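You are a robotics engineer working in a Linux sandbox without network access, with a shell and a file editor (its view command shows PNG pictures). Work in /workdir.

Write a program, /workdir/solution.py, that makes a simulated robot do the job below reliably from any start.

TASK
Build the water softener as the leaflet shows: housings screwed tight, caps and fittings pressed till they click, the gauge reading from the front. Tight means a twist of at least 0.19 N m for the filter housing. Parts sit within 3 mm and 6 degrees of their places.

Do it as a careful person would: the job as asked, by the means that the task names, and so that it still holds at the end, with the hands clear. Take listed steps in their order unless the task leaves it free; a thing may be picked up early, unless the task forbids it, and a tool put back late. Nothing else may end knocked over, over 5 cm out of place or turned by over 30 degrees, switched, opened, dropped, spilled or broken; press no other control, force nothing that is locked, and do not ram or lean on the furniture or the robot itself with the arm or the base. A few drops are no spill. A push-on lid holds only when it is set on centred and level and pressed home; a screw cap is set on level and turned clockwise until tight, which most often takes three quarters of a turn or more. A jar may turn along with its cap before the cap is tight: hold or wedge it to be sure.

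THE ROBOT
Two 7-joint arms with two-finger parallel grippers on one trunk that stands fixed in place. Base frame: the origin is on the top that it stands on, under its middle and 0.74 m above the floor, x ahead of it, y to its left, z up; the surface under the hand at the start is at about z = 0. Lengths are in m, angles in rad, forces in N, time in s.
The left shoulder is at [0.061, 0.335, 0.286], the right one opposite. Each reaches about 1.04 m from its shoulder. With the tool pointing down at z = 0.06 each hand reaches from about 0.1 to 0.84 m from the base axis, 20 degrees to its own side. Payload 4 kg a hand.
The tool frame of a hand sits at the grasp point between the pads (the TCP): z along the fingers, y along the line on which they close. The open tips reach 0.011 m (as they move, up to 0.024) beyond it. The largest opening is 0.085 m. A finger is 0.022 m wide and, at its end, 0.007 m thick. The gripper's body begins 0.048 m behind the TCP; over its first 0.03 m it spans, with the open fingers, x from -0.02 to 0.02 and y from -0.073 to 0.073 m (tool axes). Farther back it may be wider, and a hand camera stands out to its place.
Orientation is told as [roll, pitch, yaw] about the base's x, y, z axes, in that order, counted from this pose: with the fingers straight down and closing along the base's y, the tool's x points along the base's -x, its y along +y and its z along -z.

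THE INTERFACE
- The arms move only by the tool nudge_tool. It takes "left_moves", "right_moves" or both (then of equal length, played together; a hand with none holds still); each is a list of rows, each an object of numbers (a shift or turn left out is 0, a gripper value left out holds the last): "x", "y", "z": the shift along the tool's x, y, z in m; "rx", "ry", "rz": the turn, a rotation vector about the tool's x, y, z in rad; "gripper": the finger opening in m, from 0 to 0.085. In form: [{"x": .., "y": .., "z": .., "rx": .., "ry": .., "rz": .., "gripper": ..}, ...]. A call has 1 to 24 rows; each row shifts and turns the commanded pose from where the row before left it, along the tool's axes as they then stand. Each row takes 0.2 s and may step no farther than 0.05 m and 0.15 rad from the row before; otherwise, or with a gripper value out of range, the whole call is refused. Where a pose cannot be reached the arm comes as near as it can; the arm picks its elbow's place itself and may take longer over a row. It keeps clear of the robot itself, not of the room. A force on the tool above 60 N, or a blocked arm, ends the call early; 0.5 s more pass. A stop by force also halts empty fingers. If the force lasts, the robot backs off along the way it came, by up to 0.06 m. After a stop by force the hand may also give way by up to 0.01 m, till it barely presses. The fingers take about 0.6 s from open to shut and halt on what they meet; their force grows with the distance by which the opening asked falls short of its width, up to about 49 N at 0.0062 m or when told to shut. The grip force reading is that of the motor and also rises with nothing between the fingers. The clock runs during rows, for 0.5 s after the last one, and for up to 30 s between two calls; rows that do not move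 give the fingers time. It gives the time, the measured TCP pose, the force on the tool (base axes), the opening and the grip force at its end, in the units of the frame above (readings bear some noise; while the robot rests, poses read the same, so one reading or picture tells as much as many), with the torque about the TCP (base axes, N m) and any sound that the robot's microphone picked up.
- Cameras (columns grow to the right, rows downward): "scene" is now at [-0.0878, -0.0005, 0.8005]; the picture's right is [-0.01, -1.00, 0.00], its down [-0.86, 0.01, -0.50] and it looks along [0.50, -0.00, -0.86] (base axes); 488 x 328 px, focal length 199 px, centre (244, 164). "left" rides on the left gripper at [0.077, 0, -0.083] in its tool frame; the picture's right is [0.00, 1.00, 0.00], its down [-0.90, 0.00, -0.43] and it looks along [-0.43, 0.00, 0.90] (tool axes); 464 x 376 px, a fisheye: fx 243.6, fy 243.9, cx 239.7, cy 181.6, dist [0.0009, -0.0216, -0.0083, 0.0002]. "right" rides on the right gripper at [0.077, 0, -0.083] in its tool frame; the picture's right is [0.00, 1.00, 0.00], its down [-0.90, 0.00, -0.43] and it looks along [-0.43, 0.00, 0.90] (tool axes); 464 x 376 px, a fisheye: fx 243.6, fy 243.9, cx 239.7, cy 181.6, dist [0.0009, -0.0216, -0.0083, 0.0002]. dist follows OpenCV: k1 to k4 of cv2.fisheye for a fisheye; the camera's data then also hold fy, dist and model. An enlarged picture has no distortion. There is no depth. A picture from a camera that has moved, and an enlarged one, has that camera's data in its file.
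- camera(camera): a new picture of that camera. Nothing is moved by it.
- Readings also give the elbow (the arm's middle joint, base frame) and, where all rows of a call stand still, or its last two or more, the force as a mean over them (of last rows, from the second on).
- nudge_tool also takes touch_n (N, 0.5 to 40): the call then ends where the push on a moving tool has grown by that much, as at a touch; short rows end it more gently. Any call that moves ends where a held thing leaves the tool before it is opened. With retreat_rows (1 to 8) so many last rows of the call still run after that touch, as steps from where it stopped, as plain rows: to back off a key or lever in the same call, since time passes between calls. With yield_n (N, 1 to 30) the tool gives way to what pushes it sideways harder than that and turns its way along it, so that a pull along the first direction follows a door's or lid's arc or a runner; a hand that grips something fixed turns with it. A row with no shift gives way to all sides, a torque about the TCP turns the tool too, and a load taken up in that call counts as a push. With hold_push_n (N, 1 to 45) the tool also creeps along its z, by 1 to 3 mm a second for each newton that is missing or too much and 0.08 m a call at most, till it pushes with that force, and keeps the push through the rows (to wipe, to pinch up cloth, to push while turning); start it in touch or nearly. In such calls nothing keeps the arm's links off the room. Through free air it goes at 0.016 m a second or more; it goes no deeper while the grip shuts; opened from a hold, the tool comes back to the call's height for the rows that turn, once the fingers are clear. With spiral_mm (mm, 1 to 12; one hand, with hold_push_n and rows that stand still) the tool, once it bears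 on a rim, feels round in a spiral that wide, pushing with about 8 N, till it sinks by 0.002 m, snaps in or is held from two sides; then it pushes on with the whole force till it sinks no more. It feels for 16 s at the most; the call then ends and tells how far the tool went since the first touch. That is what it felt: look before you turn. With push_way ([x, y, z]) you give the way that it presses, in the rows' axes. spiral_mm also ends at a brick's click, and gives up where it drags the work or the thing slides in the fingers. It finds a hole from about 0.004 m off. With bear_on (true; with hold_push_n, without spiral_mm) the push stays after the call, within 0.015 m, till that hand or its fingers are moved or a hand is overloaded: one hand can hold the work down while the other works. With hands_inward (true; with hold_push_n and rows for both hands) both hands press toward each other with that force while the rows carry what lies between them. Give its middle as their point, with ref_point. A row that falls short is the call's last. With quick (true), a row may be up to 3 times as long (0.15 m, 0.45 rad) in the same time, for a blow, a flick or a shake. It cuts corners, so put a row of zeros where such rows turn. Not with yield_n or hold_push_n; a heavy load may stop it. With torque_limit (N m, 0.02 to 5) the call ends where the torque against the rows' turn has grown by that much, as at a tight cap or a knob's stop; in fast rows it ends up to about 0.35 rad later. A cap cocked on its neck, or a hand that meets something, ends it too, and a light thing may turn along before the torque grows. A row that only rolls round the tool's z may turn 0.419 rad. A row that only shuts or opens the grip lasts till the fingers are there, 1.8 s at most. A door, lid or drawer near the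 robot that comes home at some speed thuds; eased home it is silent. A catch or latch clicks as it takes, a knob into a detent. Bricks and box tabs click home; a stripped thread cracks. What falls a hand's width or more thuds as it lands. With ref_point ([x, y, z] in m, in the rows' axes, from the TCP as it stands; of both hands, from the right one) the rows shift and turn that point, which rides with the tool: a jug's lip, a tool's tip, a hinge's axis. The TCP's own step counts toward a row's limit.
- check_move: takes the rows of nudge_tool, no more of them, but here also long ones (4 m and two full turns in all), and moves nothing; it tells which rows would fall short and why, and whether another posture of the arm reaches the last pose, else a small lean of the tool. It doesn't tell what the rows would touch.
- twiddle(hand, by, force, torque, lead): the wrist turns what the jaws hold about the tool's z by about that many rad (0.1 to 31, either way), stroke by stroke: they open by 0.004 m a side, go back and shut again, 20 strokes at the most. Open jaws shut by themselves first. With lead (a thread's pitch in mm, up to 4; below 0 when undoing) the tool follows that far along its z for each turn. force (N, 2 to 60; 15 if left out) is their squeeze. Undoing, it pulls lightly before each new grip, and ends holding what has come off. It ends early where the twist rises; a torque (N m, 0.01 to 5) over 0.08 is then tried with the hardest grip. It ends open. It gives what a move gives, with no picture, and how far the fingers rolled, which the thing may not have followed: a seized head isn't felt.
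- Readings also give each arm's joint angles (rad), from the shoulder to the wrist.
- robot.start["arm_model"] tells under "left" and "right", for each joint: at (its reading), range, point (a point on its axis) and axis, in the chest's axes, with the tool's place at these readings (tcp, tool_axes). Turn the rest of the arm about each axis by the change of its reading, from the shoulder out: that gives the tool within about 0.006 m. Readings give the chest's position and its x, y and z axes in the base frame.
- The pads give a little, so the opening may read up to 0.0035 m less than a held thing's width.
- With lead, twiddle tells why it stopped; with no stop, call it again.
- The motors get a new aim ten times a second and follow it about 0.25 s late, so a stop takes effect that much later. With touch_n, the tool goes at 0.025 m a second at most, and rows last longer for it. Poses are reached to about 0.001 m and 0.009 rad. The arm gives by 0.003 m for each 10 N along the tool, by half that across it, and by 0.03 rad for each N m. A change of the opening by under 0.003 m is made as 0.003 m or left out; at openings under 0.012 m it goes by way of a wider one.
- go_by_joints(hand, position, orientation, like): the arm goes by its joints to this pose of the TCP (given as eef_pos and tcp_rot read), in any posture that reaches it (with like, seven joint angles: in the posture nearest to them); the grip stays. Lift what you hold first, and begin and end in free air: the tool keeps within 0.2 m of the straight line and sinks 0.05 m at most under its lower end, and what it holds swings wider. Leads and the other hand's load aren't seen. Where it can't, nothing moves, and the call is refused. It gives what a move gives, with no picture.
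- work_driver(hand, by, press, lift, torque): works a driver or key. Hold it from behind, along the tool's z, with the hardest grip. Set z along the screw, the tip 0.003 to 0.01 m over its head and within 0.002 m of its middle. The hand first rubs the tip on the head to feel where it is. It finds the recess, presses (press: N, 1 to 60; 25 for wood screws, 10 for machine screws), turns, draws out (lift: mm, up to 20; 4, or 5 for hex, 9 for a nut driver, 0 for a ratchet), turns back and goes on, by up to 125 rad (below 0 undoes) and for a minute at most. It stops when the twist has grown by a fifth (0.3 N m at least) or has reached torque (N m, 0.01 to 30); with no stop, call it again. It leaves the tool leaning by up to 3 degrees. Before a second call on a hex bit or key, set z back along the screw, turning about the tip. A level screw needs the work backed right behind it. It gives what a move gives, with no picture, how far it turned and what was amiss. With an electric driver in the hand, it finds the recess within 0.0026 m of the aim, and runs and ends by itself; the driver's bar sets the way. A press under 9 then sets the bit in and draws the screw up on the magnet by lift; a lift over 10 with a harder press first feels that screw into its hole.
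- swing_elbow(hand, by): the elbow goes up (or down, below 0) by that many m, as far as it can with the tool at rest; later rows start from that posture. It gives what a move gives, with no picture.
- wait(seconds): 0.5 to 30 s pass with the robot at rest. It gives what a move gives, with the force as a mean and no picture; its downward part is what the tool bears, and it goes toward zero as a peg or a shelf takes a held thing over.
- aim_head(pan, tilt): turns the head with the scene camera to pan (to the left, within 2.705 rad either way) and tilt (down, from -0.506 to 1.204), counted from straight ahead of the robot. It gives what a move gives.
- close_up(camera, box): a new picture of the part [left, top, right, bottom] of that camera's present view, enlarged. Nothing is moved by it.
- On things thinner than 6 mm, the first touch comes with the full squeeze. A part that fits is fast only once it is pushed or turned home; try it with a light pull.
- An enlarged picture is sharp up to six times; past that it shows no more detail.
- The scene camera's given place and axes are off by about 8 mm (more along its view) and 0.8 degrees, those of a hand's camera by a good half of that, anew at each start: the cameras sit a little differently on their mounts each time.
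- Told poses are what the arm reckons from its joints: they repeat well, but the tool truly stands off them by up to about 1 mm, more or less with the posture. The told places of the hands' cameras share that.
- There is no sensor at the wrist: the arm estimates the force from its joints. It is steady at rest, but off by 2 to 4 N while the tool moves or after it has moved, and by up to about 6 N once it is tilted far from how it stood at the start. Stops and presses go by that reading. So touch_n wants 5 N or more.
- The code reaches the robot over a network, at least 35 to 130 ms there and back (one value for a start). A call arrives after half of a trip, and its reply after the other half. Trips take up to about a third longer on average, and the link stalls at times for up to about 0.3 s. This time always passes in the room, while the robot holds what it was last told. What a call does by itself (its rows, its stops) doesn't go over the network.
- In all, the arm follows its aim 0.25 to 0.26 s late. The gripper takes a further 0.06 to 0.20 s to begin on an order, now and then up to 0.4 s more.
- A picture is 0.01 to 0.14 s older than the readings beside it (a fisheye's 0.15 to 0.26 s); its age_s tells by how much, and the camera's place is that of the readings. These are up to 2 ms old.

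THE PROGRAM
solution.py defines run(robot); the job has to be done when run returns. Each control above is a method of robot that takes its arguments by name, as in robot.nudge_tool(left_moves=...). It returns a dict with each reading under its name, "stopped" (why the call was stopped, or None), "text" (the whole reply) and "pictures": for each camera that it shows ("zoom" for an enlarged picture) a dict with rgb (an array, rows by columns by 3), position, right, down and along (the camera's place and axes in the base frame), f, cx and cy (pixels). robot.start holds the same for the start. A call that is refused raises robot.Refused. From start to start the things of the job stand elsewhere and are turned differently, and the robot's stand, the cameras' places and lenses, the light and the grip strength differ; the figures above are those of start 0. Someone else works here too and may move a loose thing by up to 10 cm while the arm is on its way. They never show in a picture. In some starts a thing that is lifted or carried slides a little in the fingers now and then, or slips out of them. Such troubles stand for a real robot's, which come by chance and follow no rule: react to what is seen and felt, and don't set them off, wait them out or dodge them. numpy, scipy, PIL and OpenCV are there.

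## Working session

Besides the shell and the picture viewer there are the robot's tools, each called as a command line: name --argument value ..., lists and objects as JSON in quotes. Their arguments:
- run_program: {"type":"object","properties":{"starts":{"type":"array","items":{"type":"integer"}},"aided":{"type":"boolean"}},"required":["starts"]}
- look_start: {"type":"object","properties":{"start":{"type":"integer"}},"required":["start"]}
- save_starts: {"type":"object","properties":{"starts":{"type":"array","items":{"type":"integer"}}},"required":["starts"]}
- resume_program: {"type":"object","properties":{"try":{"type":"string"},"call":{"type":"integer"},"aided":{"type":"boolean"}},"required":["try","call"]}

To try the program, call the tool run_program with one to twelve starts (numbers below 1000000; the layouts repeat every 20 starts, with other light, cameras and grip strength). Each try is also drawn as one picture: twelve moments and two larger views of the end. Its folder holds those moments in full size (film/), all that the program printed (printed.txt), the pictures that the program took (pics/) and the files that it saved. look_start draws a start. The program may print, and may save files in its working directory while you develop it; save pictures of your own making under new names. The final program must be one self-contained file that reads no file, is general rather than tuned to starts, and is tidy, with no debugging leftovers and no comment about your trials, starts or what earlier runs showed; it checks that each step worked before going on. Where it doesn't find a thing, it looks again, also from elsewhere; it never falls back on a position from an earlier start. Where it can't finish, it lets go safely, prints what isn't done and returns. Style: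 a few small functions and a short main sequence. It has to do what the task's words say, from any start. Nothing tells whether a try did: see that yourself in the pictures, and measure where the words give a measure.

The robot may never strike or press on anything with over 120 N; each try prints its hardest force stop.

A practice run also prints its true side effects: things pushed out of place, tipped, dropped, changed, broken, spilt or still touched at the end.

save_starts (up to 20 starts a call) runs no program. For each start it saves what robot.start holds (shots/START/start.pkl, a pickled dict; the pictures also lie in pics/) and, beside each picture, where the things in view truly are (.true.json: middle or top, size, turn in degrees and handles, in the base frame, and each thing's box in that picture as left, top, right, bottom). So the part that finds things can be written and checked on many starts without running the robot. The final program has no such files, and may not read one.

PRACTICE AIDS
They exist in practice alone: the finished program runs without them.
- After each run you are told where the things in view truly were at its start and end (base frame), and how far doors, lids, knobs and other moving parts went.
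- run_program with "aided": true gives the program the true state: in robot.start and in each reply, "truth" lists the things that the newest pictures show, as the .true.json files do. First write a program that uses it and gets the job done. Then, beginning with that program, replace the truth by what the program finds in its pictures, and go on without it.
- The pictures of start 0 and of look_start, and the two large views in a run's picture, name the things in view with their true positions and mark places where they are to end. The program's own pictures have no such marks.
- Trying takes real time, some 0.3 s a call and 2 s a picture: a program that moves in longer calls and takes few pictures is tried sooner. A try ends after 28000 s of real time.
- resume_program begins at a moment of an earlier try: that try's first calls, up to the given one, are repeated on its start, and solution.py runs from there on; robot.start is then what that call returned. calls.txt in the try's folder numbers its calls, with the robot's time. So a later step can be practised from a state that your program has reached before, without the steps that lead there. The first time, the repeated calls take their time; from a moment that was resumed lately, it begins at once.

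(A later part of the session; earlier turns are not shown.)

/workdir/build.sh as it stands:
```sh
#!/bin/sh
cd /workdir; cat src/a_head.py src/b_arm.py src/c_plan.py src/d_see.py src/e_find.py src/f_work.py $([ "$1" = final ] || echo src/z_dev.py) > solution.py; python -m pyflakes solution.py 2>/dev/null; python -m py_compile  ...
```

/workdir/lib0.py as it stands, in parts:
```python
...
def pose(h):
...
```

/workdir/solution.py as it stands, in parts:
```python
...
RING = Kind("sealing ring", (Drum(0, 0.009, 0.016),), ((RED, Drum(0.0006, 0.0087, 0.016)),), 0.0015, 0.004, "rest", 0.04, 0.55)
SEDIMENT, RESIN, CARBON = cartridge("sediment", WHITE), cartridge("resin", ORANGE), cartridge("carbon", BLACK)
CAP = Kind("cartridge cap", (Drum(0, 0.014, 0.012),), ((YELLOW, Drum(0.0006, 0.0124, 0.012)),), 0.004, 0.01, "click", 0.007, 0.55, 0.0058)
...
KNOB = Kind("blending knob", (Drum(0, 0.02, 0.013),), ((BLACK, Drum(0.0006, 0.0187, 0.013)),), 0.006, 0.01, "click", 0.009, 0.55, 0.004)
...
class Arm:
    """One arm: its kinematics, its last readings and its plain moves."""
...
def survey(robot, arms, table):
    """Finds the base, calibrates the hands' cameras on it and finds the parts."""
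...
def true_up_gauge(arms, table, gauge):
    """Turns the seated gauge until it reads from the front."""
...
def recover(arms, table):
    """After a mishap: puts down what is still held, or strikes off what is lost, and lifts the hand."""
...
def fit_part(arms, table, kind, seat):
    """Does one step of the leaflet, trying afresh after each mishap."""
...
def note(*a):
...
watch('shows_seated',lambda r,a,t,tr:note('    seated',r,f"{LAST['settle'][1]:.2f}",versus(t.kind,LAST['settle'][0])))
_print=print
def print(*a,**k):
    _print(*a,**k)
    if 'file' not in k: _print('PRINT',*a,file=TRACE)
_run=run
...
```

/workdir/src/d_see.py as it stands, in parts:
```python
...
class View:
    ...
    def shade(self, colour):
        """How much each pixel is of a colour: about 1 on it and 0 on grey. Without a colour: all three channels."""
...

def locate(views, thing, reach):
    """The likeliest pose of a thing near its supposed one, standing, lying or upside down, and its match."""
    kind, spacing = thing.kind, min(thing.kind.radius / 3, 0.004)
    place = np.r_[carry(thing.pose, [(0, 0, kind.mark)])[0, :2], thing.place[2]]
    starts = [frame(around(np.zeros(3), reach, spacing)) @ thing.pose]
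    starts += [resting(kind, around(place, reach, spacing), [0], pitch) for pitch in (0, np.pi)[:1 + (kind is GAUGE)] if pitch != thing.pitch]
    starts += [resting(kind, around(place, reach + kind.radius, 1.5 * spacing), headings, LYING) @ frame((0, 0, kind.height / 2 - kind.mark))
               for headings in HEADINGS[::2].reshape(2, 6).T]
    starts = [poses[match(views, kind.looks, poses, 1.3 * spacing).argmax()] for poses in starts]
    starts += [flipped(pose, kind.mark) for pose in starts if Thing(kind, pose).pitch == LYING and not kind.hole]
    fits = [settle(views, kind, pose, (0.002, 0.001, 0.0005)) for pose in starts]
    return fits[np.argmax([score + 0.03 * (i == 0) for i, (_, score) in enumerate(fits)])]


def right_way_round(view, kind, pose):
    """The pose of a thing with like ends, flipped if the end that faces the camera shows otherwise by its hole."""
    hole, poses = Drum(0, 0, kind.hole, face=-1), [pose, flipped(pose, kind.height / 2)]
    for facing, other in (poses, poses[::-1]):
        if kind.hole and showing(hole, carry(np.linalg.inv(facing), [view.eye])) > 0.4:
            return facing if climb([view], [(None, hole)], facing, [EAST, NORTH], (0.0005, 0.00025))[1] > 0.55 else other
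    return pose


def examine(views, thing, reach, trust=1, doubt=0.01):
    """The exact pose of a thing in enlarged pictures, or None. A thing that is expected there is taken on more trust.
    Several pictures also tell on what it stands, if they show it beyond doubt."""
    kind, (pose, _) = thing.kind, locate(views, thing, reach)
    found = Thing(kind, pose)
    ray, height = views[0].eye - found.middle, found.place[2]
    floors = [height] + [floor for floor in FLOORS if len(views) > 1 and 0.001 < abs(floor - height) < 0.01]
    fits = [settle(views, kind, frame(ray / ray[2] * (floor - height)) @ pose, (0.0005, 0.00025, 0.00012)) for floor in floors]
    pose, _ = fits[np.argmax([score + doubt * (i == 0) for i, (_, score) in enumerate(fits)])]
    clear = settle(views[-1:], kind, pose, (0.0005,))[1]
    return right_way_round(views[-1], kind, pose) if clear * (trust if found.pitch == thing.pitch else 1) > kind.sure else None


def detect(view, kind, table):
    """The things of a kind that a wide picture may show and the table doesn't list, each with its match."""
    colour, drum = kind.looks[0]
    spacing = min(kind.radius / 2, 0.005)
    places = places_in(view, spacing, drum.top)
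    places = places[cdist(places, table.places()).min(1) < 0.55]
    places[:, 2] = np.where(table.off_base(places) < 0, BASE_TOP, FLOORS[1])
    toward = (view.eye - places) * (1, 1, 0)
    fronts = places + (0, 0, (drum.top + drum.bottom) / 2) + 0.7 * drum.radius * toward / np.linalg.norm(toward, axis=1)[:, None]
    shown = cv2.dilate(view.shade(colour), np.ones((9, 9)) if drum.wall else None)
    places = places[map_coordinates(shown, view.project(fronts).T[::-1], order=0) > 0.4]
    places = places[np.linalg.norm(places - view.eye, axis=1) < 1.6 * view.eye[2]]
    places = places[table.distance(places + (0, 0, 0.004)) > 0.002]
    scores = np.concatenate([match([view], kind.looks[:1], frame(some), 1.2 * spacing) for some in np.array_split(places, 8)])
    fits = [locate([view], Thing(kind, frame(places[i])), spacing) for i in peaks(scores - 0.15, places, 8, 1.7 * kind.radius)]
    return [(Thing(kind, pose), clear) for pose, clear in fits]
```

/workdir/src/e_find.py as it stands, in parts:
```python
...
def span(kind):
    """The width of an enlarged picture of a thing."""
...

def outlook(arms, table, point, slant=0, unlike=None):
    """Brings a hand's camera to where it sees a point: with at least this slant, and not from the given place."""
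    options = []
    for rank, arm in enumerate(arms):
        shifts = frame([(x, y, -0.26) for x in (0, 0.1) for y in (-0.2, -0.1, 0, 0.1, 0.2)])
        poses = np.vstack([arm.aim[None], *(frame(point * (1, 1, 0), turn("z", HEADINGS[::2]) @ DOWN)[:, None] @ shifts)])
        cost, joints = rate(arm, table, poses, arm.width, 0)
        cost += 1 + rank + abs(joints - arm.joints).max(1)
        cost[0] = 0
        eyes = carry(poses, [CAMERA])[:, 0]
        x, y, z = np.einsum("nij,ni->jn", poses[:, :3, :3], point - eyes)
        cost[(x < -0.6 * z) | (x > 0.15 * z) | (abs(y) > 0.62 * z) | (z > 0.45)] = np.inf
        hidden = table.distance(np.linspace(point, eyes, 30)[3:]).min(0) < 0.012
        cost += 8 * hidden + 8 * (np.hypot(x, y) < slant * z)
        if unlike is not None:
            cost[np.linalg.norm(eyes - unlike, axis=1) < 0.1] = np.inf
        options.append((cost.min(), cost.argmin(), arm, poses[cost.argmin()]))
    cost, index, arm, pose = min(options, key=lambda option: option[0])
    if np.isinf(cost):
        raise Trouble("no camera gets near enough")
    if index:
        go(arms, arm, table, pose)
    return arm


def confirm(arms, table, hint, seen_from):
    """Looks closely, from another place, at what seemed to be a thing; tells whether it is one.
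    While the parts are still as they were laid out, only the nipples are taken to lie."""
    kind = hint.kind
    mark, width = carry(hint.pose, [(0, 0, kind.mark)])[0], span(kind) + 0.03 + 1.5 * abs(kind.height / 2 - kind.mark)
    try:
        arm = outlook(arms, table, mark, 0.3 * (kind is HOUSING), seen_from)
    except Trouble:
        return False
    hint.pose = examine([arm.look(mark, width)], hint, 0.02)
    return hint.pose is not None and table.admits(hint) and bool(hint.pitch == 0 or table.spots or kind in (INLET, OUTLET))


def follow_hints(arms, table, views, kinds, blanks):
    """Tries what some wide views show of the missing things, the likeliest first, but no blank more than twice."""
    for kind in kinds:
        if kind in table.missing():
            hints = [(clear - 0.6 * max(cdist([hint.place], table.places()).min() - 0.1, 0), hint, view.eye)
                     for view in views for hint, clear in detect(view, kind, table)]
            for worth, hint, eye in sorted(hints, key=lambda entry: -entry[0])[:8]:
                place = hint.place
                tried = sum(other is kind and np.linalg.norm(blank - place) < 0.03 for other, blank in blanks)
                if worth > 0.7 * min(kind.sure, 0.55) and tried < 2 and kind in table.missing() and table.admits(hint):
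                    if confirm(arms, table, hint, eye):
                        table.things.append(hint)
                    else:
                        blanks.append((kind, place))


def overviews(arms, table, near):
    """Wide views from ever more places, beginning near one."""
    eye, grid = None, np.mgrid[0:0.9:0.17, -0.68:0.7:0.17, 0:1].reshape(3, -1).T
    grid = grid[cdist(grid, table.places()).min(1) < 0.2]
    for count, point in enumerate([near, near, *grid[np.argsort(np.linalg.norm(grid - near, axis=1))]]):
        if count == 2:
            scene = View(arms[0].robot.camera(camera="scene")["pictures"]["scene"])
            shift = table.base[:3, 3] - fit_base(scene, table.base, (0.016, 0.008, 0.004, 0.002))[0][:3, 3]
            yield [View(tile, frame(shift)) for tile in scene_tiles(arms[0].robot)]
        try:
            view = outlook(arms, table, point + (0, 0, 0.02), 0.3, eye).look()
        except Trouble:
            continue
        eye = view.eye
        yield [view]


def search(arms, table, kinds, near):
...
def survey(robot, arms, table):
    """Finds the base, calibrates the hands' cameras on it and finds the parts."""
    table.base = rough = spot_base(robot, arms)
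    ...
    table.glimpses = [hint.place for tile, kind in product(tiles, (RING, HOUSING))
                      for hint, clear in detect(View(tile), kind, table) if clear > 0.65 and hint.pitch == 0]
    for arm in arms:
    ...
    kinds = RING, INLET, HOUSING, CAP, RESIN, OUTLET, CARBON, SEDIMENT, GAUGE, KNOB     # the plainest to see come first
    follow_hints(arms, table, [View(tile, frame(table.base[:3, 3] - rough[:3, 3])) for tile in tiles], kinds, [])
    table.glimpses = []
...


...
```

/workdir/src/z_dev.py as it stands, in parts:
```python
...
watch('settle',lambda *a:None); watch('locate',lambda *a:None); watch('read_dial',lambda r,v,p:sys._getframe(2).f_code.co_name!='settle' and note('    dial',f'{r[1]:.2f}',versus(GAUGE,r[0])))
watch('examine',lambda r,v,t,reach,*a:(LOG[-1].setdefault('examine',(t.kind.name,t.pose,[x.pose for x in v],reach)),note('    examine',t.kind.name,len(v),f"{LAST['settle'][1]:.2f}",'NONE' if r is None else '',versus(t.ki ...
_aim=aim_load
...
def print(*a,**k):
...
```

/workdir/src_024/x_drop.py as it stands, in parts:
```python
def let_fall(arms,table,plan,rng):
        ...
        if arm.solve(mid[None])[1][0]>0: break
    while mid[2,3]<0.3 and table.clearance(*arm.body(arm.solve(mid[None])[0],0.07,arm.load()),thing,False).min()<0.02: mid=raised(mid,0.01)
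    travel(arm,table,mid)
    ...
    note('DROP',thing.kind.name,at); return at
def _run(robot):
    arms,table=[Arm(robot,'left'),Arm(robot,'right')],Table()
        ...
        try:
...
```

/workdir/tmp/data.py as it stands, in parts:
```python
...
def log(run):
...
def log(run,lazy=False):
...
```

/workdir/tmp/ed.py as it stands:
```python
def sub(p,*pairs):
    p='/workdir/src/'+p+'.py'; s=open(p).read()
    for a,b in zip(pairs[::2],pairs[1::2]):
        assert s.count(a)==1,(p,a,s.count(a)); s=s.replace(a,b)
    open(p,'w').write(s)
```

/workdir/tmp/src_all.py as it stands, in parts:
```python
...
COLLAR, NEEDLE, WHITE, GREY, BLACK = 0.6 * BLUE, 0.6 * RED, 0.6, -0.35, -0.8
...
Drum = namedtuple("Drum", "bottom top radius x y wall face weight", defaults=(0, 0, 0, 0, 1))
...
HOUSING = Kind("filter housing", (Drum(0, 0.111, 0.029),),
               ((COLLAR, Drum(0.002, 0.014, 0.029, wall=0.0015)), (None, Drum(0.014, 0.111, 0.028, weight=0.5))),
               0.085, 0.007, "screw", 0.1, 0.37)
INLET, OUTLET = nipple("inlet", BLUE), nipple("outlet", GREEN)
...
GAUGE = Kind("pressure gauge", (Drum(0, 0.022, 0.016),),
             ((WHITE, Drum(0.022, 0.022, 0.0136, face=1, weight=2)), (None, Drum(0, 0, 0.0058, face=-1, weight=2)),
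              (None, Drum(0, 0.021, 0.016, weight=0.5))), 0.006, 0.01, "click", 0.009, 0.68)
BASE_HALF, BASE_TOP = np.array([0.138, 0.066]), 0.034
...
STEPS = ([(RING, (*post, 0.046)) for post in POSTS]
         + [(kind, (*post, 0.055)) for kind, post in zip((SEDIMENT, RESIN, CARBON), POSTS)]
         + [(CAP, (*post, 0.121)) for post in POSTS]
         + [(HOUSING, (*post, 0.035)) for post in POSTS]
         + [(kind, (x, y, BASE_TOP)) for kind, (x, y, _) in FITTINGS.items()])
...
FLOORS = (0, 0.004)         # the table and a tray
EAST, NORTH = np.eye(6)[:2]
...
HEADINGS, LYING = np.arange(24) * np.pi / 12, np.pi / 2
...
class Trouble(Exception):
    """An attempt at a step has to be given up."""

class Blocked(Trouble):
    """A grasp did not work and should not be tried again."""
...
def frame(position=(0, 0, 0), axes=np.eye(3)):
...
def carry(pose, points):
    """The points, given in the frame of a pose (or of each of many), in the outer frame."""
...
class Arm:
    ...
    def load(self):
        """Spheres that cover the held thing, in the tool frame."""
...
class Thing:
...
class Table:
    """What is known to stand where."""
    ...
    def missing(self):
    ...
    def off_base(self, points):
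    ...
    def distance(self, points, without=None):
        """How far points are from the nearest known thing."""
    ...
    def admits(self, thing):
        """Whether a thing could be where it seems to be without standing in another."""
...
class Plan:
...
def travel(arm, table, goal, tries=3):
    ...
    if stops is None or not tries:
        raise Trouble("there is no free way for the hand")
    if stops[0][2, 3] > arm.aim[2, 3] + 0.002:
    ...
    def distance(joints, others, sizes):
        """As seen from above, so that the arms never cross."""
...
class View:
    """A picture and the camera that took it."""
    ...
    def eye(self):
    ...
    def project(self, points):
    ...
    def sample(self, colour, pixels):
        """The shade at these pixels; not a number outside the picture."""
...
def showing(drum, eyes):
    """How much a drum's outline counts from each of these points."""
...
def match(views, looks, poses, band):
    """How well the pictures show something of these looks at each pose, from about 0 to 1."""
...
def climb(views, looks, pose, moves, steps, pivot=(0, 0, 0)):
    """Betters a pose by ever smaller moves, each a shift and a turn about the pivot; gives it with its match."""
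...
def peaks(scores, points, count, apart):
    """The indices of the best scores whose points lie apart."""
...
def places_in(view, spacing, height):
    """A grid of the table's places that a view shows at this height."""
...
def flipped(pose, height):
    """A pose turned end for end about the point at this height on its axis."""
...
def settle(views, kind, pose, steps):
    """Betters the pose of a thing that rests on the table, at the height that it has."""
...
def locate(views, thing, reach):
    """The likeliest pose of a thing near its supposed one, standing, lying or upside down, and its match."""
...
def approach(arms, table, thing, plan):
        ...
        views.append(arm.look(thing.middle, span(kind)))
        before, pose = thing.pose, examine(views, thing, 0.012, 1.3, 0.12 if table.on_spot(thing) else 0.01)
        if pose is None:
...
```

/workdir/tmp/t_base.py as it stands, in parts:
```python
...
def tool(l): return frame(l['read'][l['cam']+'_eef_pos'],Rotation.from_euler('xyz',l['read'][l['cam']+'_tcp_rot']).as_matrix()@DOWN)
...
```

View /workdir/tmp/a.png

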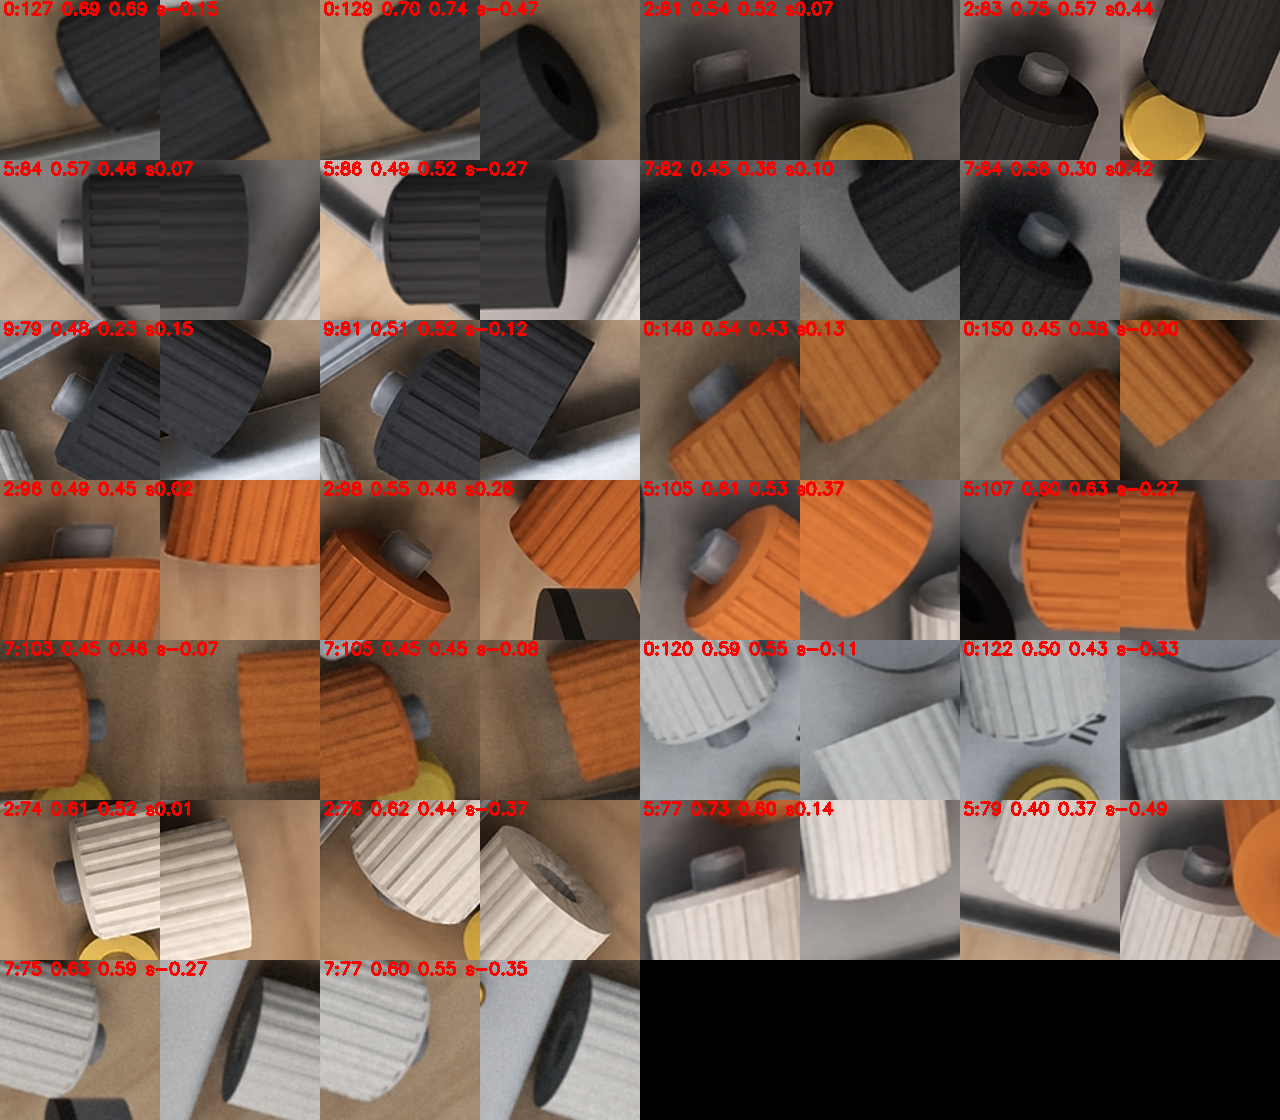

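```bash
cd /workdir/tmp && export OMP_NUM_THREADS=1 && python - <<'E'
from ed import sub
sub('a_head','(None, Drum(0.0665, 0.0735, 0.0058, weight=1.5)),','(None, Drum(0.0665, 0.0735, 0.0058, face=1, weight=2)),','"rest", 0.031, 0.45)','"rest", 0.031, 0.4)',
'0.006, 0.01, "click", 0.009, 0.68)','0.006, 0.01, "click", 0.009, 0.4)',
'''# face is a disc that shows only from above (1) or from below (-1).''','''# face shows only from above (1) or from below (-1).''')
sub('d_see','np.clip(3 * drum.face * slope - 0.3, 0, 1)','np.clip(3 * drum.face * slope + (1 if drum.top > drum.bottom else -0.3), 0, 1)','1.7 * clear','1.4 * clear','score + 0.03 * (i == 0)','score + 0.05 * (i == 0)')
E
python t_end.py >/dev/null; cat > t_hole.py <<'E'
from t_ex import *
def one(s):
    kind=KINDS[s['name']]; v=View(dict(s['pic'],rgb=cv2.imread(s['file'])[:,:,::-1])); v.pose=s['vp']; t=s['true']; c=np.array(t['centre'])
    prior=s['prior'] if s['prior'] is not None else frame(c-(0,0,kind.radius if t['tilt']==90 else kind.height/2))
    q,sc=locate([v],Thing(kind,prior),0.012); q,sc=settle([v],kind,q,(0.0005,0.00025)); hole=Drum(0,0,kind.hole,face=-1)
    for e in (q,flipped(q,kind.height/2)):
        if showing(hole,carry(np.linalg.inv(e),[v.eye]))>0.4:
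            return s['name'][-4:],t['tilt'],round(float(climb([v],[(None,hole)],e,[EAST,NORTH],(0.0005,0.00025))[1]),2),round(np.degrees(Thing(kind,q).pitch))
if __name__=='__main__':
    ALL=[s for s in pickle.load(open('set.pkl','rb')) if s['true'] and any(k in s['name'] for k in ('cap','knob')) and s['run']!='024_start11']
    up=[s for s in ALL if s['true']['tilt']<5]; odd=[s for s in ALL if s['true']['tilt']>=5]
    with Pool(2) as p: U=[r for r in p.map(one,up[::2]) if r]; O=[r for r in p.map(one,odd) if r]
    for n in (' cap','knob'): print(n,np.percentile([u[2] for u in U if u[0]==n],[50,90,98,100]),sum(u[3]!=0 for u in U if u[0]==n))
    print(sorted(O))
E
python t_hole.py; cat > t_gd.py <<'E'
from t_base import *
KINDS={k.name:k for k,_ in STEPS}
L=log('025_start13',True); p=[l['plan'] for l in L[:120] if 'plan' in l][-1]
tb=Table(); tb.base=p['base']; tb.spots=p['spots']; tb.things=[Thing(KINDS[n],q,s) for i,(n,q,s) in enumerate(p['things']) if i!=p['thing']]
c=np.array([0.518,-0.255,0.004])
for l in L[120:]:
    if 'overviews' not in l['who'] or l['cam']=='scene': continue
    T=tool(l); v=View(load(l),T@l['mounts'][l['cam']]@np.linalg.inv(T))
    if np.linalg.norm(c-v.eye)>1.6*v.eye[2] or np.isnan(v.sample(WHITE,v.project(c[None]))).any(): continue
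    P=places_in(v,0.005,0.02); P[:,2]=0.004; P=P[np.linalg.norm(P-v.eye,axis=1)<1.6*v.eye[2]]; P=P[tb.distance(P+(0,0,0.004))>0.002]; t0=time.time()
    m=lambda look:np.concatenate([match([v],[look],frame(x),0.006) for x in np.array_split(P,8)])
    a=m((None,Drum(0,0.021,0.016))); h=m((None,Drum(0,0.021,0.03))); g=m((GREY,Drum(0,0.021,0.016))); out=[]
    for s in (a,a-h,g,g-h):
        k=peaks(s+1,P,40,0.027); r=[i for i,j in enumerate(k) if np.linalg.norm(P[j]-c)<0.016]; out.append((r[0],round(float(s[k[r[0]]]),2)) if r else None)
    print(l['i'],out,round(locate([v],Thing(GAUGE,frame(c)),0.005)[1],2),round(time.time()-t0,1))
E
python t_gd.py
```

```text
 cap [0.04 0.08 0.1  0.34] 0
knob [0.06 0.12 0.12 0.12] 0
[(' cap', 22, 0.2, 0), (' cap', 22, 0.2, 0), (' cap', 32, 0.19, 0), (' cap', 32, 0.39, 90), (' cap', 38, 0.18, 0), (' cap', 38, 0.29, 0), (' cap', 90, 0.19, 0), (' cap', 90, 0.44, 90), (' cap', 90, 0.47, 90), (' cap', 90, 0.53, 90), (' cap', 90, 0.65, 90), (' cap', 90, 0.65, 90), (' cap', 180, 0.69, 0), (' cap', 180, 0.74, 0)]
121 [(0, 0.93), (1, 0.53), (0, 0.9), (0, 0.5)] 0.68 1.7
130 [(3, 0.87), (1, 0.48), (2, 0.8), (0, 0.41)] 0.62 1.5
142 [(4, 0.89), (9, 0.46), (1, 0.81), (2, 0.38)] 0.55 1.6
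150 [(5, 0.85), (12, 0.4), None, None] 0.53 2.0
157 [(8, 0.85), (3, 0.48), None, None] 0.56 1.6
163 [(10, 0.82), (16, 0.37), None, None] 0.54 1.5
170 [(2, 0.86), (3, 0.4), (1, 0.79), (2, 0.29)] 0.61 1.7
178 [(2, 0.86), (2, 0.48), None, None] 0.52 1.6
184 [(2, 0.89), (15, 0.41), (1, 0.84), (3, 0.34)] 0.56 1.8
191 [(19, 0.79), None, (31, 0.52), None] 0.37 1.7
196 [None, None, None, None] 0.39 1.6
205 [(15, 0.81), (5, 0.44), (12, 0.62), (2, 0.29)] 0.5 1.6
223 [(2, 0.89), (8, 0.46), (0, 0.85), (1, 0.39)] 0.59 1.6
228 [(0, 0.9), (31, 0.31), None, None] 0.52 1.6
```

```bash
cd /workdir/tmp && export OMP_NUM_THREADS=1 && python - <<'E'
from ed import sub
s=open('/workdir/src/d_see.py').read()
a=s.index('def right_way_round('); b=s.index('def examine(')
s=s[:a]+'''def right_way_round(views, kind, pose):
    """The pose of a thing with like ends, flipped if its hole says so on the ends that face the cameras."""
    hole, poses, votes = Drum(0, 0, kind.hole, face=-1), [pose, flipped(pose, kind.height / 2)], [0, 0]
    for view, i in product(views, (0, 1)):
        if kind.hole and showing(hole, carry(np.linalg.inv(poses[i]), [view.eye])) > 0.4:
            votes[i] += climb([view], [(None, hole)], poses[i], [EAST, NORTH], (0.0005, 0.00025))[1] - 0.38
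    return poses[np.argmax(votes)]


'''+s[b:]
a=s.index('def detect(')
s=s[:a]+'''def detect(view, kind, table, look):
    """The things of a kind that a wide picture may show by one of its looks, and the table doesn't list, with their matches."""
    (colour, drum), spacing = look, min(kind.radius / 2, 0.005)
    places = places_in(view, spacing, drum.top)
    places = places[(cdist(places, table.places()).min(1) < 0.55) & (np.linalg.norm(places - view.eye, axis=1) < 1.6 * view.eye[2])]
    places[:, 2] = np.where(table.off_base(places) < 0, BASE_TOP, FLOORS[1])
    if colour is not None:
        toward = (view.eye - places) * (1, 1, 0)
        fronts = places + (0, 0, (drum.top + drum.bottom) / 2) + 0.7 * drum.radius * toward / np.linalg.norm(toward, axis=1)[:, None]
        shown = cv2.dilate(view.shade(colour), np.ones((9, 9)) if drum.wall else None)
        places = places[map_coordinates(shown, view.project(fronts).T[::-1], order=0) > 0.4]
    places = places[table.distance(places + (0, 0, 0.004)) > 0.002]
    scores = np.concatenate([match([view], [look], frame(some), 1.2 * spacing) for some in np.array_split(places, 8)])
    fits = [locate([view], Thing(kind, frame(places[i])), spacing) for i in peaks(scores - 0.15, places, 8, 1.7 * kind.radius)]
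    return [(Thing(kind, pose), clear) for pose, clear in fits]


'''
s=s.replace('right_way_round(views[-1], kind, pose)','right_way_round(views, kind, pose)')
open('/workdir/src/d_see.py','w').write(s)
s=open('/workdir/src/e_find.py').read()
a=s.index('def confirm('); b=s.index('def overviews(')
s=s[:a]+'''def confirm(arms, table, hint, seen_from):
    """Looks closely, from another place, at what seemed to be a thing; tells whether it is one.
    At first only the nipples are taken to lie. Whatever has toppled since is also looked at from both its ends."""
    kind = hint.kind
    mark, width = carry(hint.pose, [(0, 0, kind.mark)])[0], span(kind) + 0.03 + 1.5 * abs(kind.height / 2 - kind.mark)
    hint.pose = examine([outlook(arms, table, mark, 0.3 * (kind is HOUSING), seen_from).look(mark, width)], hint, 0.02)
    if hint.pose is None or not table.admits(hint):
        return False
    if hint.pitch == 0 or not table.spots:
        return hint.pitch == 0 or kind in (INLET, OUTLET)
    axis = hint.pose[:3, 2 if hint.pitch == LYING else 0]
    views = [outlook(arms, table, hint.middle, 0.4, side=side).look(hint.middle, span(kind)) for side in (-axis, axis)]
    hint.pose = examine(views, hint, 0.008, 1.15, keep=0)
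    return hint.pose is not None and table.admits(hint)


def follow_hints(arms, table, views, kinds, near, blanks):
    """Tries what some wide views show of the missing things, the likeliest first, but no blank more than twice."""
    for kind in [kind for kind in kinds if kind in table.missing()]:
        looks = [kind.looks[0], kind.looks[-1]][:1 + (kind is GAUGE and bool(table.spots))]       # its dial may be hidden
        hints = [(clear - 0.6 * max(cdist([hint.place], table.places()).min() - 0.1, 0), hint, view.eye)
                 for view, look in product(views, looks) for hint, clear in detect(view, kind, table, look)]
        hints.sort(key=lambda entry: 0.5 * np.linalg.norm(entry[1].place - near) * bool(table.spots) - entry[0])
        for worth, hint, eye in hints[:8]:
            place = hint.place
            tried = sum(other is kind and np.linalg.norm(blank - place) < 0.03 for other, blank in blanks)
            if worth > 0.7 * kind.sure and tried < 2 and kind in table.missing() and table.admits(hint):
                blanks.append((kind, place))
                with suppress(OutOfReach):
                    if confirm(arms, table, hint, eye):
                        table.things.append(hint)


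'''+s[b:]
open('/workdir/src/e_find.py','w').write(s)
sub('e_find','follow_hints(arms, table, views, kinds, blanks)\n','follow_hints(arms, table, views, kinds, near, blanks)\n','for tile in tiles], kinds, [])','for tile in tiles], kinds, rough[:3, 3], [])',
'detect(View(tile), kind, table) if','detect(View(tile), kind, table, kind.looks[0]) if',
'''def outlook(arms, table, point, slant=0, unlike=None):
    """Brings a hand's camera to where it sees a point: with at least this slant, and not from the given place."""''',
'''def outlook(arms, table, point, slant=0, unlike=None, side=(0, 0, 0)):
    """Brings a hand's camera to where it sees a point: with at least this slant, not from the given place, and
    as far as it can from the given side."""''',
'cost += 8 * hidden + 8 * (np.hypot(x, y) < slant * z)','cost += 8 * hidden + 8 * (np.hypot(x, y) < slant * z) - 15 * ((eyes - point) @ side) / z',
'raise Trouble("no camera gets near enough")','raise OutOfReach("no camera gets near enough")',
'''        try:
            view = outlook(arms, table, point + (0, 0, 0.02), 0.3, eye).look()
        except Trouble:
            continue
        eye = view.eye
        yield [view]
''','''        with suppress(OutOfReach):
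            view = outlook(arms, table, point + (0, 0, 0.02), 0.3, eye).look()
            eye = view.eye
            yield [view]
''')
sub('c_plan','raise Trouble("there is no free way for the hand")','raise OutOfReach("there is no free way for the hand")')
sub('a_head','''class Blocked(Trouble):''','''class OutOfReach(Trouble):
    """No hand gets to where it is wanted."""


class Blocked(Trouble):''')
sub('d_see','''def locate(views, thing, reach):
    """The likeliest pose of a thing near its supposed one, standing, lying or upside down, and its match."""''','''def locate(views, thing, reach, keep=0.03):
    """The likeliest pose of a thing near its supposed one, standing, lying or upside down, and its match.
    It keeps the way that it is supposed to rest unless another matches better by so much."""''','score + 0.05 * (i == 0)','score + keep * (i == 0)',
'''def examine(views, thing, reach, trust=1, doubt=0.01):''','''def examine(views, thing, reach, trust=1, keep=0.03, doubt=0.01):''','locate(views, thing, reach)\n    found','locate(views, thing, reach, keep)\n    found')
sub('f_work','0.012, 1.3, 0.12 if','0.012, 1.3, 0.08, 0.12 if')
sub('z_dev',"lambda r,v,t,reach,*a:","lambda r,v,t,reach,*a,**k:")
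E
cd .. && ./build.sh; sed -n '/def examine/,/^def detect/p' src/d_see.py
```

```text
def examine(views, thing, reach, trust=1, keep=0.03, doubt=0.01):
    """The exact pose of a thing in enlarged pictures, or None. A thing that is expected there is taken on more trust.
    Several pictures also tell on what it stands, if they show it beyond doubt."""
    kind, (pose, _) = thing.kind, locate(views, thing, reach, keep)
    found = Thing(kind, pose)
    ray, height = views[0].eye - found.middle, found.place[2]
    floors = [height] + [floor for floor in FLOORS if len(views) > 1 and 0.001 < abs(floor - height) < 0.01]
    fits = [settle(views, kind, frame(ray / ray[2] * (floor - height)) @ pose, (0.0005, 0.00025, 0.00012)) for floor in floors]
    pose, _ = fits[np.argmax([score + doubt * (i == 0) for i, (_, score) in enumerate(fits)])]
    clear = settle(views[-1:], kind, pose, (0.0005,))[1]
    return right_way_round(views, kind, pose) if clear * (trust if found.pitch == thing.pitch else 1) > kind.sure else None


def detect(view, kind, table, look):
```

```bash
cd /workdir/tmp && python - <<'E'
from ed import sub
sub('d_see','ray, height = views[0].eye - found.middle, found.place[2]','ray, height = np.mean([view.eye for view in views], 0) - found.middle, found.place[2]',
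'@ pose, (0.0005, 0.00025, 0.00012)) for floor','@ pose, 0.001 / 2 ** np.arange(4)) for floor')
s=open('/workdir/src/x_drop.py').read()
s=s[:s.index('def _run(')].replace(',thing,False)',',thing)')+'''ODDS={RING:.15,SEDIMENT:.45,RESIN:.4,CARBON:.4,CAP:.4,HOUSING:.35,INLET:.25,OUTLET:.25,KNOB:.5,GAUGE:.5}; DUE=[]; _place=place
def place(arms,table,plan):
    if DUE:
        rng=DUE.pop(); let_fall(arms,table,plan,rng); plan.arm.look(); t=[t for t in TRUTH if t['name']==plan.arm.held[0].kind.name and t['tilt']>3]
        note('FELL',[(x['centre'],x['tilt']) for x in t]); raise Trouble('let fall')
    _place(arms,table,plan)
def _run(robot):
    arms,table=[Arm(robot,'left'),Arm(robot,'right')],Table()
    survey(robot,arms,table); rng=np.random.default_rng(int(table.base[0,3]*1e5)); failed=[]
    for kind,seat in STEPS:
        if seat[:2] in failed: continue
        DUE[:]=[rng]*int(rng.random()<ODDS[kind]); dropped=bool(DUE); n=robot.n
        try:
            thing=fit_part(arms,table,kind,seat)
            if kind is GAUGE: true_up_gauge(arms,table,thing)
            if dropped: note('RESULT ok',kind.name,robot.n-n)
        except Trouble as e:
            note('RESULT FAIL',kind.name,robot.n-n,dropped); print(e); failed.append(seat[:2])
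            with suppress(Trouble): recover(arms,table)
'''
open('/workdir/src/x_drop.py','w').write(s)
sub('z_dev',"""_print=print
def print(*a,**k):
    _print(*a,**k)
    if 'file' not in k: _print('PRINT',*a,file=TRACE)""","""_print=print
def print(*a,**k):
    if 'file' in k or not str(a[0]).split(':')[0] in [x.name for x,_ in STEPS]: _print(*a,**k)
    if 'file' not in k: _print('PRINT',*a,file=TRACE)""")
E
cd /workdir && ./build.sh && cat src/x_drop.py >> solution.py && python -m py_compile solution.py && cat > tmp/res.sh <<'E'
#!/bin/sh
# res.sh run : results and troubles per start
for d in /workdir/runs/$1_*; do echo "${d##*/}: $(grep -E '^(PRINT|RESULT|real)' $d/trace.txt | sed -e 's/^PRINT //' -e 's/sealing //;s/ cartridge//;s/cartridge //;s/filter //;s/ nipple//;s/blending //;s/pressure //' -e 's/it is no longer where it was/gone/;s/it needs another grasp/regrasp/;s/the fingers did not close on it/noclose/;s/the hand did not get round it/blocked/;s/it slipped out of the fingers/SLIP/;s/The water softener is built./BUILT/;s/^RESULT \(.*\)/[\1]/;s/\.[0-9]*//g' | uniq -c | sed 's/^ *1 //;s/^ *//' | tr '\n' ';')"; done
E
chmod +x tmp/res.sh
```

```text
(no output)
```

run_program --starts '[14,16,17,19]' --aided true

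```text
start 14: the program ran to its end; ended at 1381 s after 752 calls; force stops 0; side effects: none; picture: runs/026_start14/film.png
truly, at the start (base frame, m): softener base middle [0.414, -0.153, 0.043], turned -24.0 degrees; sealing ring middle [0.177, -0.014, 0.009], turned -45.0 degrees; sediment cartridge middle [0.269, 0.078, 0.041], turned -45.0 degrees; sealing ring middle [0.124, 0.039, 0.009], turned -45.0 degrees; resin cartridge middle [0.216, 0.131, 0.041], turned -45.0 degrees; sealing ring middle [0.071, 0.092, 0.009], turned -45.0 degrees; carbon cartridge middle [0.163, 0.184, 0.041], turned -45.0 degrees; cartridge cap middle [0.221, 0.03, 0.011], turned -45.0 degrees; filter housing middle [0.685, -0.308, 0.06], turned -56.0 degrees; cartridge cap middle [0.168, 0.083, 0.011], turned -45.0 degrees; filter housing middle [0.745, -0.379, 0.06], turned -56.0 degrees; cartridge cap middle [0.115, 0.136, 0.011], turned -45.0 degrees; filter housing middle [0.778, -0.276, 0.06], turned -56.0 degrees; inlet nipple middle [0.397, -0.427, 0.009], turned 157.0 degrees; outlet nipple middle [0.52, -0.457, 0.009], turned 135.0 degrees; pressure gauge middle [0.666, -0.441, 0.015], turned -56.0 degrees
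truly, at the end (base frame, m): softener base middle [0.414, -0.153, 0.043], turned -24.0 degrees; sediment cartridge middle [0.343, -0.091, 0.092], turned 104.0 degrees; sealing ring middle [0.426, -0.128, 0.051], turned -129.0 degrees; resin cartridge middle [0.425, -0.127, 0.092], turned -163.0 degrees; sealing ring middle [0.508, -0.164, 0.051], turned -39.0 degrees; carbon cartridge middle [0.508, -0.164, 0.092], turned 66.0 degrees; cartridge cap middle [0.343, -0.091, 0.128], turned -69.0 degrees; filter housing middle [0.425, -0.128, 0.09], turned -68.0 degrees; cartridge cap middle [0.425, -0.127, 0.128], turned -99.0 degrees; filter housing middle [0.745, -0.379, 0.06], turned -56.0 degrees; cartridge cap middle [0.416, -0.043, 0.007], turned -68.0 degrees; filter housing middle [0.778, -0.276, 0.06], turned -56.0 degrees; inlet nipple middle [0.291, -0.146, 0.056], turned 35.0 degrees; outlet nipple middle [0.312, -0.027, 0.009], turned -110.0 degrees; pressure gauge middle [0.36, -0.176, 0.045], turned -24.0 degrees; blending knob middle [0.433, -0.209, 0.044], turned -82.0 degrees
the cartridge cap could not be fitted
the filter housing could not be fitted
the outlet nipple could not be fitted

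start 16: the program ran to its end; ended at 2731 s after 1555 calls; force stops 5, the hardest at 84 N; side effects: none; picture: runs/026_start16/film.png
truly, at the start (base frame, m): softener base middle [0.387, -0.191, 0.043], turned -55.0 degrees; sealing ring middle [0.177, -0.014, 0.009], turned -45.0 degrees; sediment cartridge middle [0.269, 0.078, 0.041], turned -45.0 degrees; sealing ring middle [0.124, 0.039, 0.009], turned -45.0 degrees; resin cartridge middle [0.216, 0.131, 0.041], turned -45.0 degrees; sealing ring middle [0.071, 0.092, 0.009], turned -45.0 degrees; carbon cartridge middle [0.163, 0.184, 0.041], turned -45.0 degrees; cartridge cap middle [0.221, 0.03, 0.011], turned -45.0 degrees; filter housing middle [0.672, -0.343, 0.06], turned -55.0 degrees; cartridge cap middle [0.168, 0.083, 0.011], turned -45.0 degrees; filter housing middle [0.733, -0.413, 0.06], turned -55.0 degrees; cartridge cap middle [0.115, 0.136, 0.011], turned -45.0 degrees; filter housing middle [0.765, -0.309, 0.06], turned -55.0 degrees; inlet nipple middle [0.377, -0.39, 0.009], turned 126.0 degrees; outlet nipple middle [0.479, -0.368, 0.009], turned -147.0 degrees; pressure gauge middle [0.655, -0.476, 0.015], turned -55.0 degrees
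truly, at the end (base frame, m): softener base middle [0.306, -0.308, 0.043], turned -22.0 degrees; sediment cartridge middle [0.234, -0.25, 0.092], turned -52.0 degrees; resin cartridge middle [0.317, -0.283, 0.092], turned -112.0 degrees; sealing ring middle [0.401, -0.316, 0.051], turned -7.0 degrees; carbon cartridge middle [0.147, 0.204, 0.041], turned -54.0 degrees; cartridge cap middle [0.234, -0.25, 0.128], turned -67.0 degrees; filter housing middle [0.233, -0.249, 0.09], turned 43.0 degrees; cartridge cap middle [0.317, -0.283, 0.128], turned -81.0 degrees; filter housing middle [0.732, -0.412, 0.06], turned -55.0 degrees; cartridge cap middle [0.093, 0.163, 0.011], turned -54.0 degrees; filter housing middle [0.317, -0.282, 0.09], turned 63.0 degrees; inlet nipple middle [0.188, 0.009, 0.013], turned -43.0 degrees; pressure gauge middle [0.253, -0.334, 0.045], turned -22.0 degrees; blending knob middle [0.327, -0.363, 0.044], turned 167.0 degrees
the carbon cartridge could not be fitted
the inlet nipple could not be fitted
the outlet nipple could not be fitted

start 17: the program ran to its end; ended at 1424 s after 868 calls; force stops 0; side effects: none; picture: runs/026_start17/film.png
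truly, at the start (base frame, m): softener base middle [0.366, 0.145, 0.043], turned -38.0 degrees; sealing ring middle [0.315, 0.365, 0.009], turned -90.0 degrees; sediment cartridge middle [0.445, 0.365, 0.041], turned -90.0 degrees; sealing ring middle [0.315, 0.44, 0.009], turned -90.0 degrees; resin cartridge middle [0.445, 0.44, 0.041], turned -90.0 degrees; sealing ring middle [0.315, 0.515, 0.009], turned -90.0 degrees; carbon cartridge middle [0.445, 0.515, 0.041], turned -90.0 degrees; cartridge cap middle [0.377, 0.365, 0.011], turned -90.0 degrees; filter housing middle [0.433, -0.212, 0.06], turned -94.0 degrees; cartridge cap middle [0.377, 0.44, 0.011], turned -90.0 degrees; filter housing middle [0.436, -0.304, 0.06], turned -94.0 degrees; cartridge cap middle [0.377, 0.515, 0.011], turned -90.0 degrees; filter housing middle [0.526, -0.244, 0.06], turned -94.0 degrees; inlet nipple middle [0.206, -0.048, 0.009], turned -2.0 degrees; outlet nipple middle [0.215, -0.16, 0.009], turned -116.0 degrees; pressure gauge middle [0.336, -0.305, 0.015], turned -94.0 degrees
truly, at the end (base frame, m): softener base middle [0.366, 0.144, 0.043], turned -38.0 degrees; sealing ring middle [0.312, 0.221, 0.051], turned -83.0 degrees; sediment cartridge middle [0.311, 0.222, 0.092], turned -122.0 degrees; sealing ring middle [0.383, 0.166, 0.051], turned -98.0 degrees; resin cartridge middle [0.382, 0.167, 0.092], turned -113.0 degrees; sealing ring middle [0.454, 0.111, 0.051], turned 142.0 degrees; carbon cartridge middle [0.453, 0.111, 0.092], turned -98.0 degrees; cartridge cap middle [0.311, 0.222, 0.128], turned -144.0 degrees; filter housing middle [0.312, 0.222, 0.09], turned -55.0 degrees; filter housing middle [0.436, -0.304, 0.06], turned -94.0 degrees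; cartridge cap middle [0.377, 0.515, 0.011], turned -90.0 degrees; filter housing middle [0.526, -0.244, 0.06], turned -94.0 degrees; inlet nipple middle [0.248, 0.181, 0.056], turned -172.0 degrees; outlet nipple middle [0.43, 0.04, 0.056], turned 69.0 degrees; pressure gauge middle [0.308, 0.135, 0.045], turned -38.0 degrees; blending knob middle [0.371, 0.086, 0.044], turned -24.0 degrees
the cartridge cap could not be fitted
the cartridge cap could not be fitted

start 19: the program ran to its end; ended at 2306 s after 1645 calls; force stops 0; side effects: none; picture: runs/026_start19/film.png
truly, at the start (base frame, m): softener base middle [0.209, 0.064, 0.043], turned -95.0 degrees; sealing ring middle [0.214, 0.317, 0.009], turned -90.0 degrees; sediment cartridge middle [0.344, 0.318, 0.041], turned -90.0 degrees; sealing ring middle [0.213, 0.392, 0.009], turned -90.0 degrees; resin cartridge middle [0.343, 0.393, 0.041], turned -90.0 degrees; sealing ring middle [0.213, 0.467, 0.009], turned -90.0 degrees; carbon cartridge middle [0.343, 0.468, 0.041], turned -90.0 degrees; cartridge cap middle [0.276, 0.318, 0.011], turned -90.0 degrees; filter housing middle [0.315, -0.22, 0.06], turned -90.0 degrees; cartridge cap middle [0.275, 0.393, 0.011], turned -90.0 degrees; filter housing middle [0.325, -0.312, 0.06], turned -90.0 degrees; cartridge cap middle [0.275, 0.468, 0.011], turned -90.0 degrees; filter housing middle [0.41, -0.245, 0.06], turned -90.0 degrees; inlet nipple middle [0.091, -0.08, 0.009], turned 102.0 degrees; outlet nipple middle [0.203, -0.243, 0.013], turned 124.0 degrees; pressure gauge middle [0.225, -0.32, 0.015], turned -90.0 degrees
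truly, at the end (base frame, m): softener base middle [0.207, 0.064, 0.043], turned -94.0 degrees; sediment cartridge middle [0.241, 0.152, 0.092], turned -169.0 degrees; resin cartridge middle [0.235, 0.062, 0.092], turned -168.0 degrees; sealing ring middle [0.229, -0.028, 0.051], turned -78.0 degrees; carbon cartridge middle [0.229, -0.028, 0.092], turned 175.0 degrees; cartridge cap middle [0.241, 0.152, 0.128], turned 100.0 degrees; filter housing middle [0.324, -0.234, 0.033], turned 180.0 degrees; cartridge cap middle [0.235, 0.062, 0.128], turned -76.0 degrees; filter housing middle [0.325, -0.322, 0.06], turned -83.0 degrees; cartridge cap middle [0.229, -0.028, 0.128], turned 131.0 degrees; filter housing middle [0.41, -0.246, 0.06], turned -90.0 degrees; inlet nipple middle [0.172, 0.181, 0.056], turned -138.0 degrees; outlet nipple middle [0.157, -0.048, 0.056], turned 49.0 degrees; pressure gauge middle [0.167, 0.107, 0.045], turned -94.0 degrees; blending knob middle [0.162, 0.027, 0.044], turned 120.0 degrees; parts tray middle [0.323, 0.393, 0.006], turned -90.0 degrees
the filter housing could not be fitted
the filter housing could not be fitted
the filter housing could not be fitted
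```

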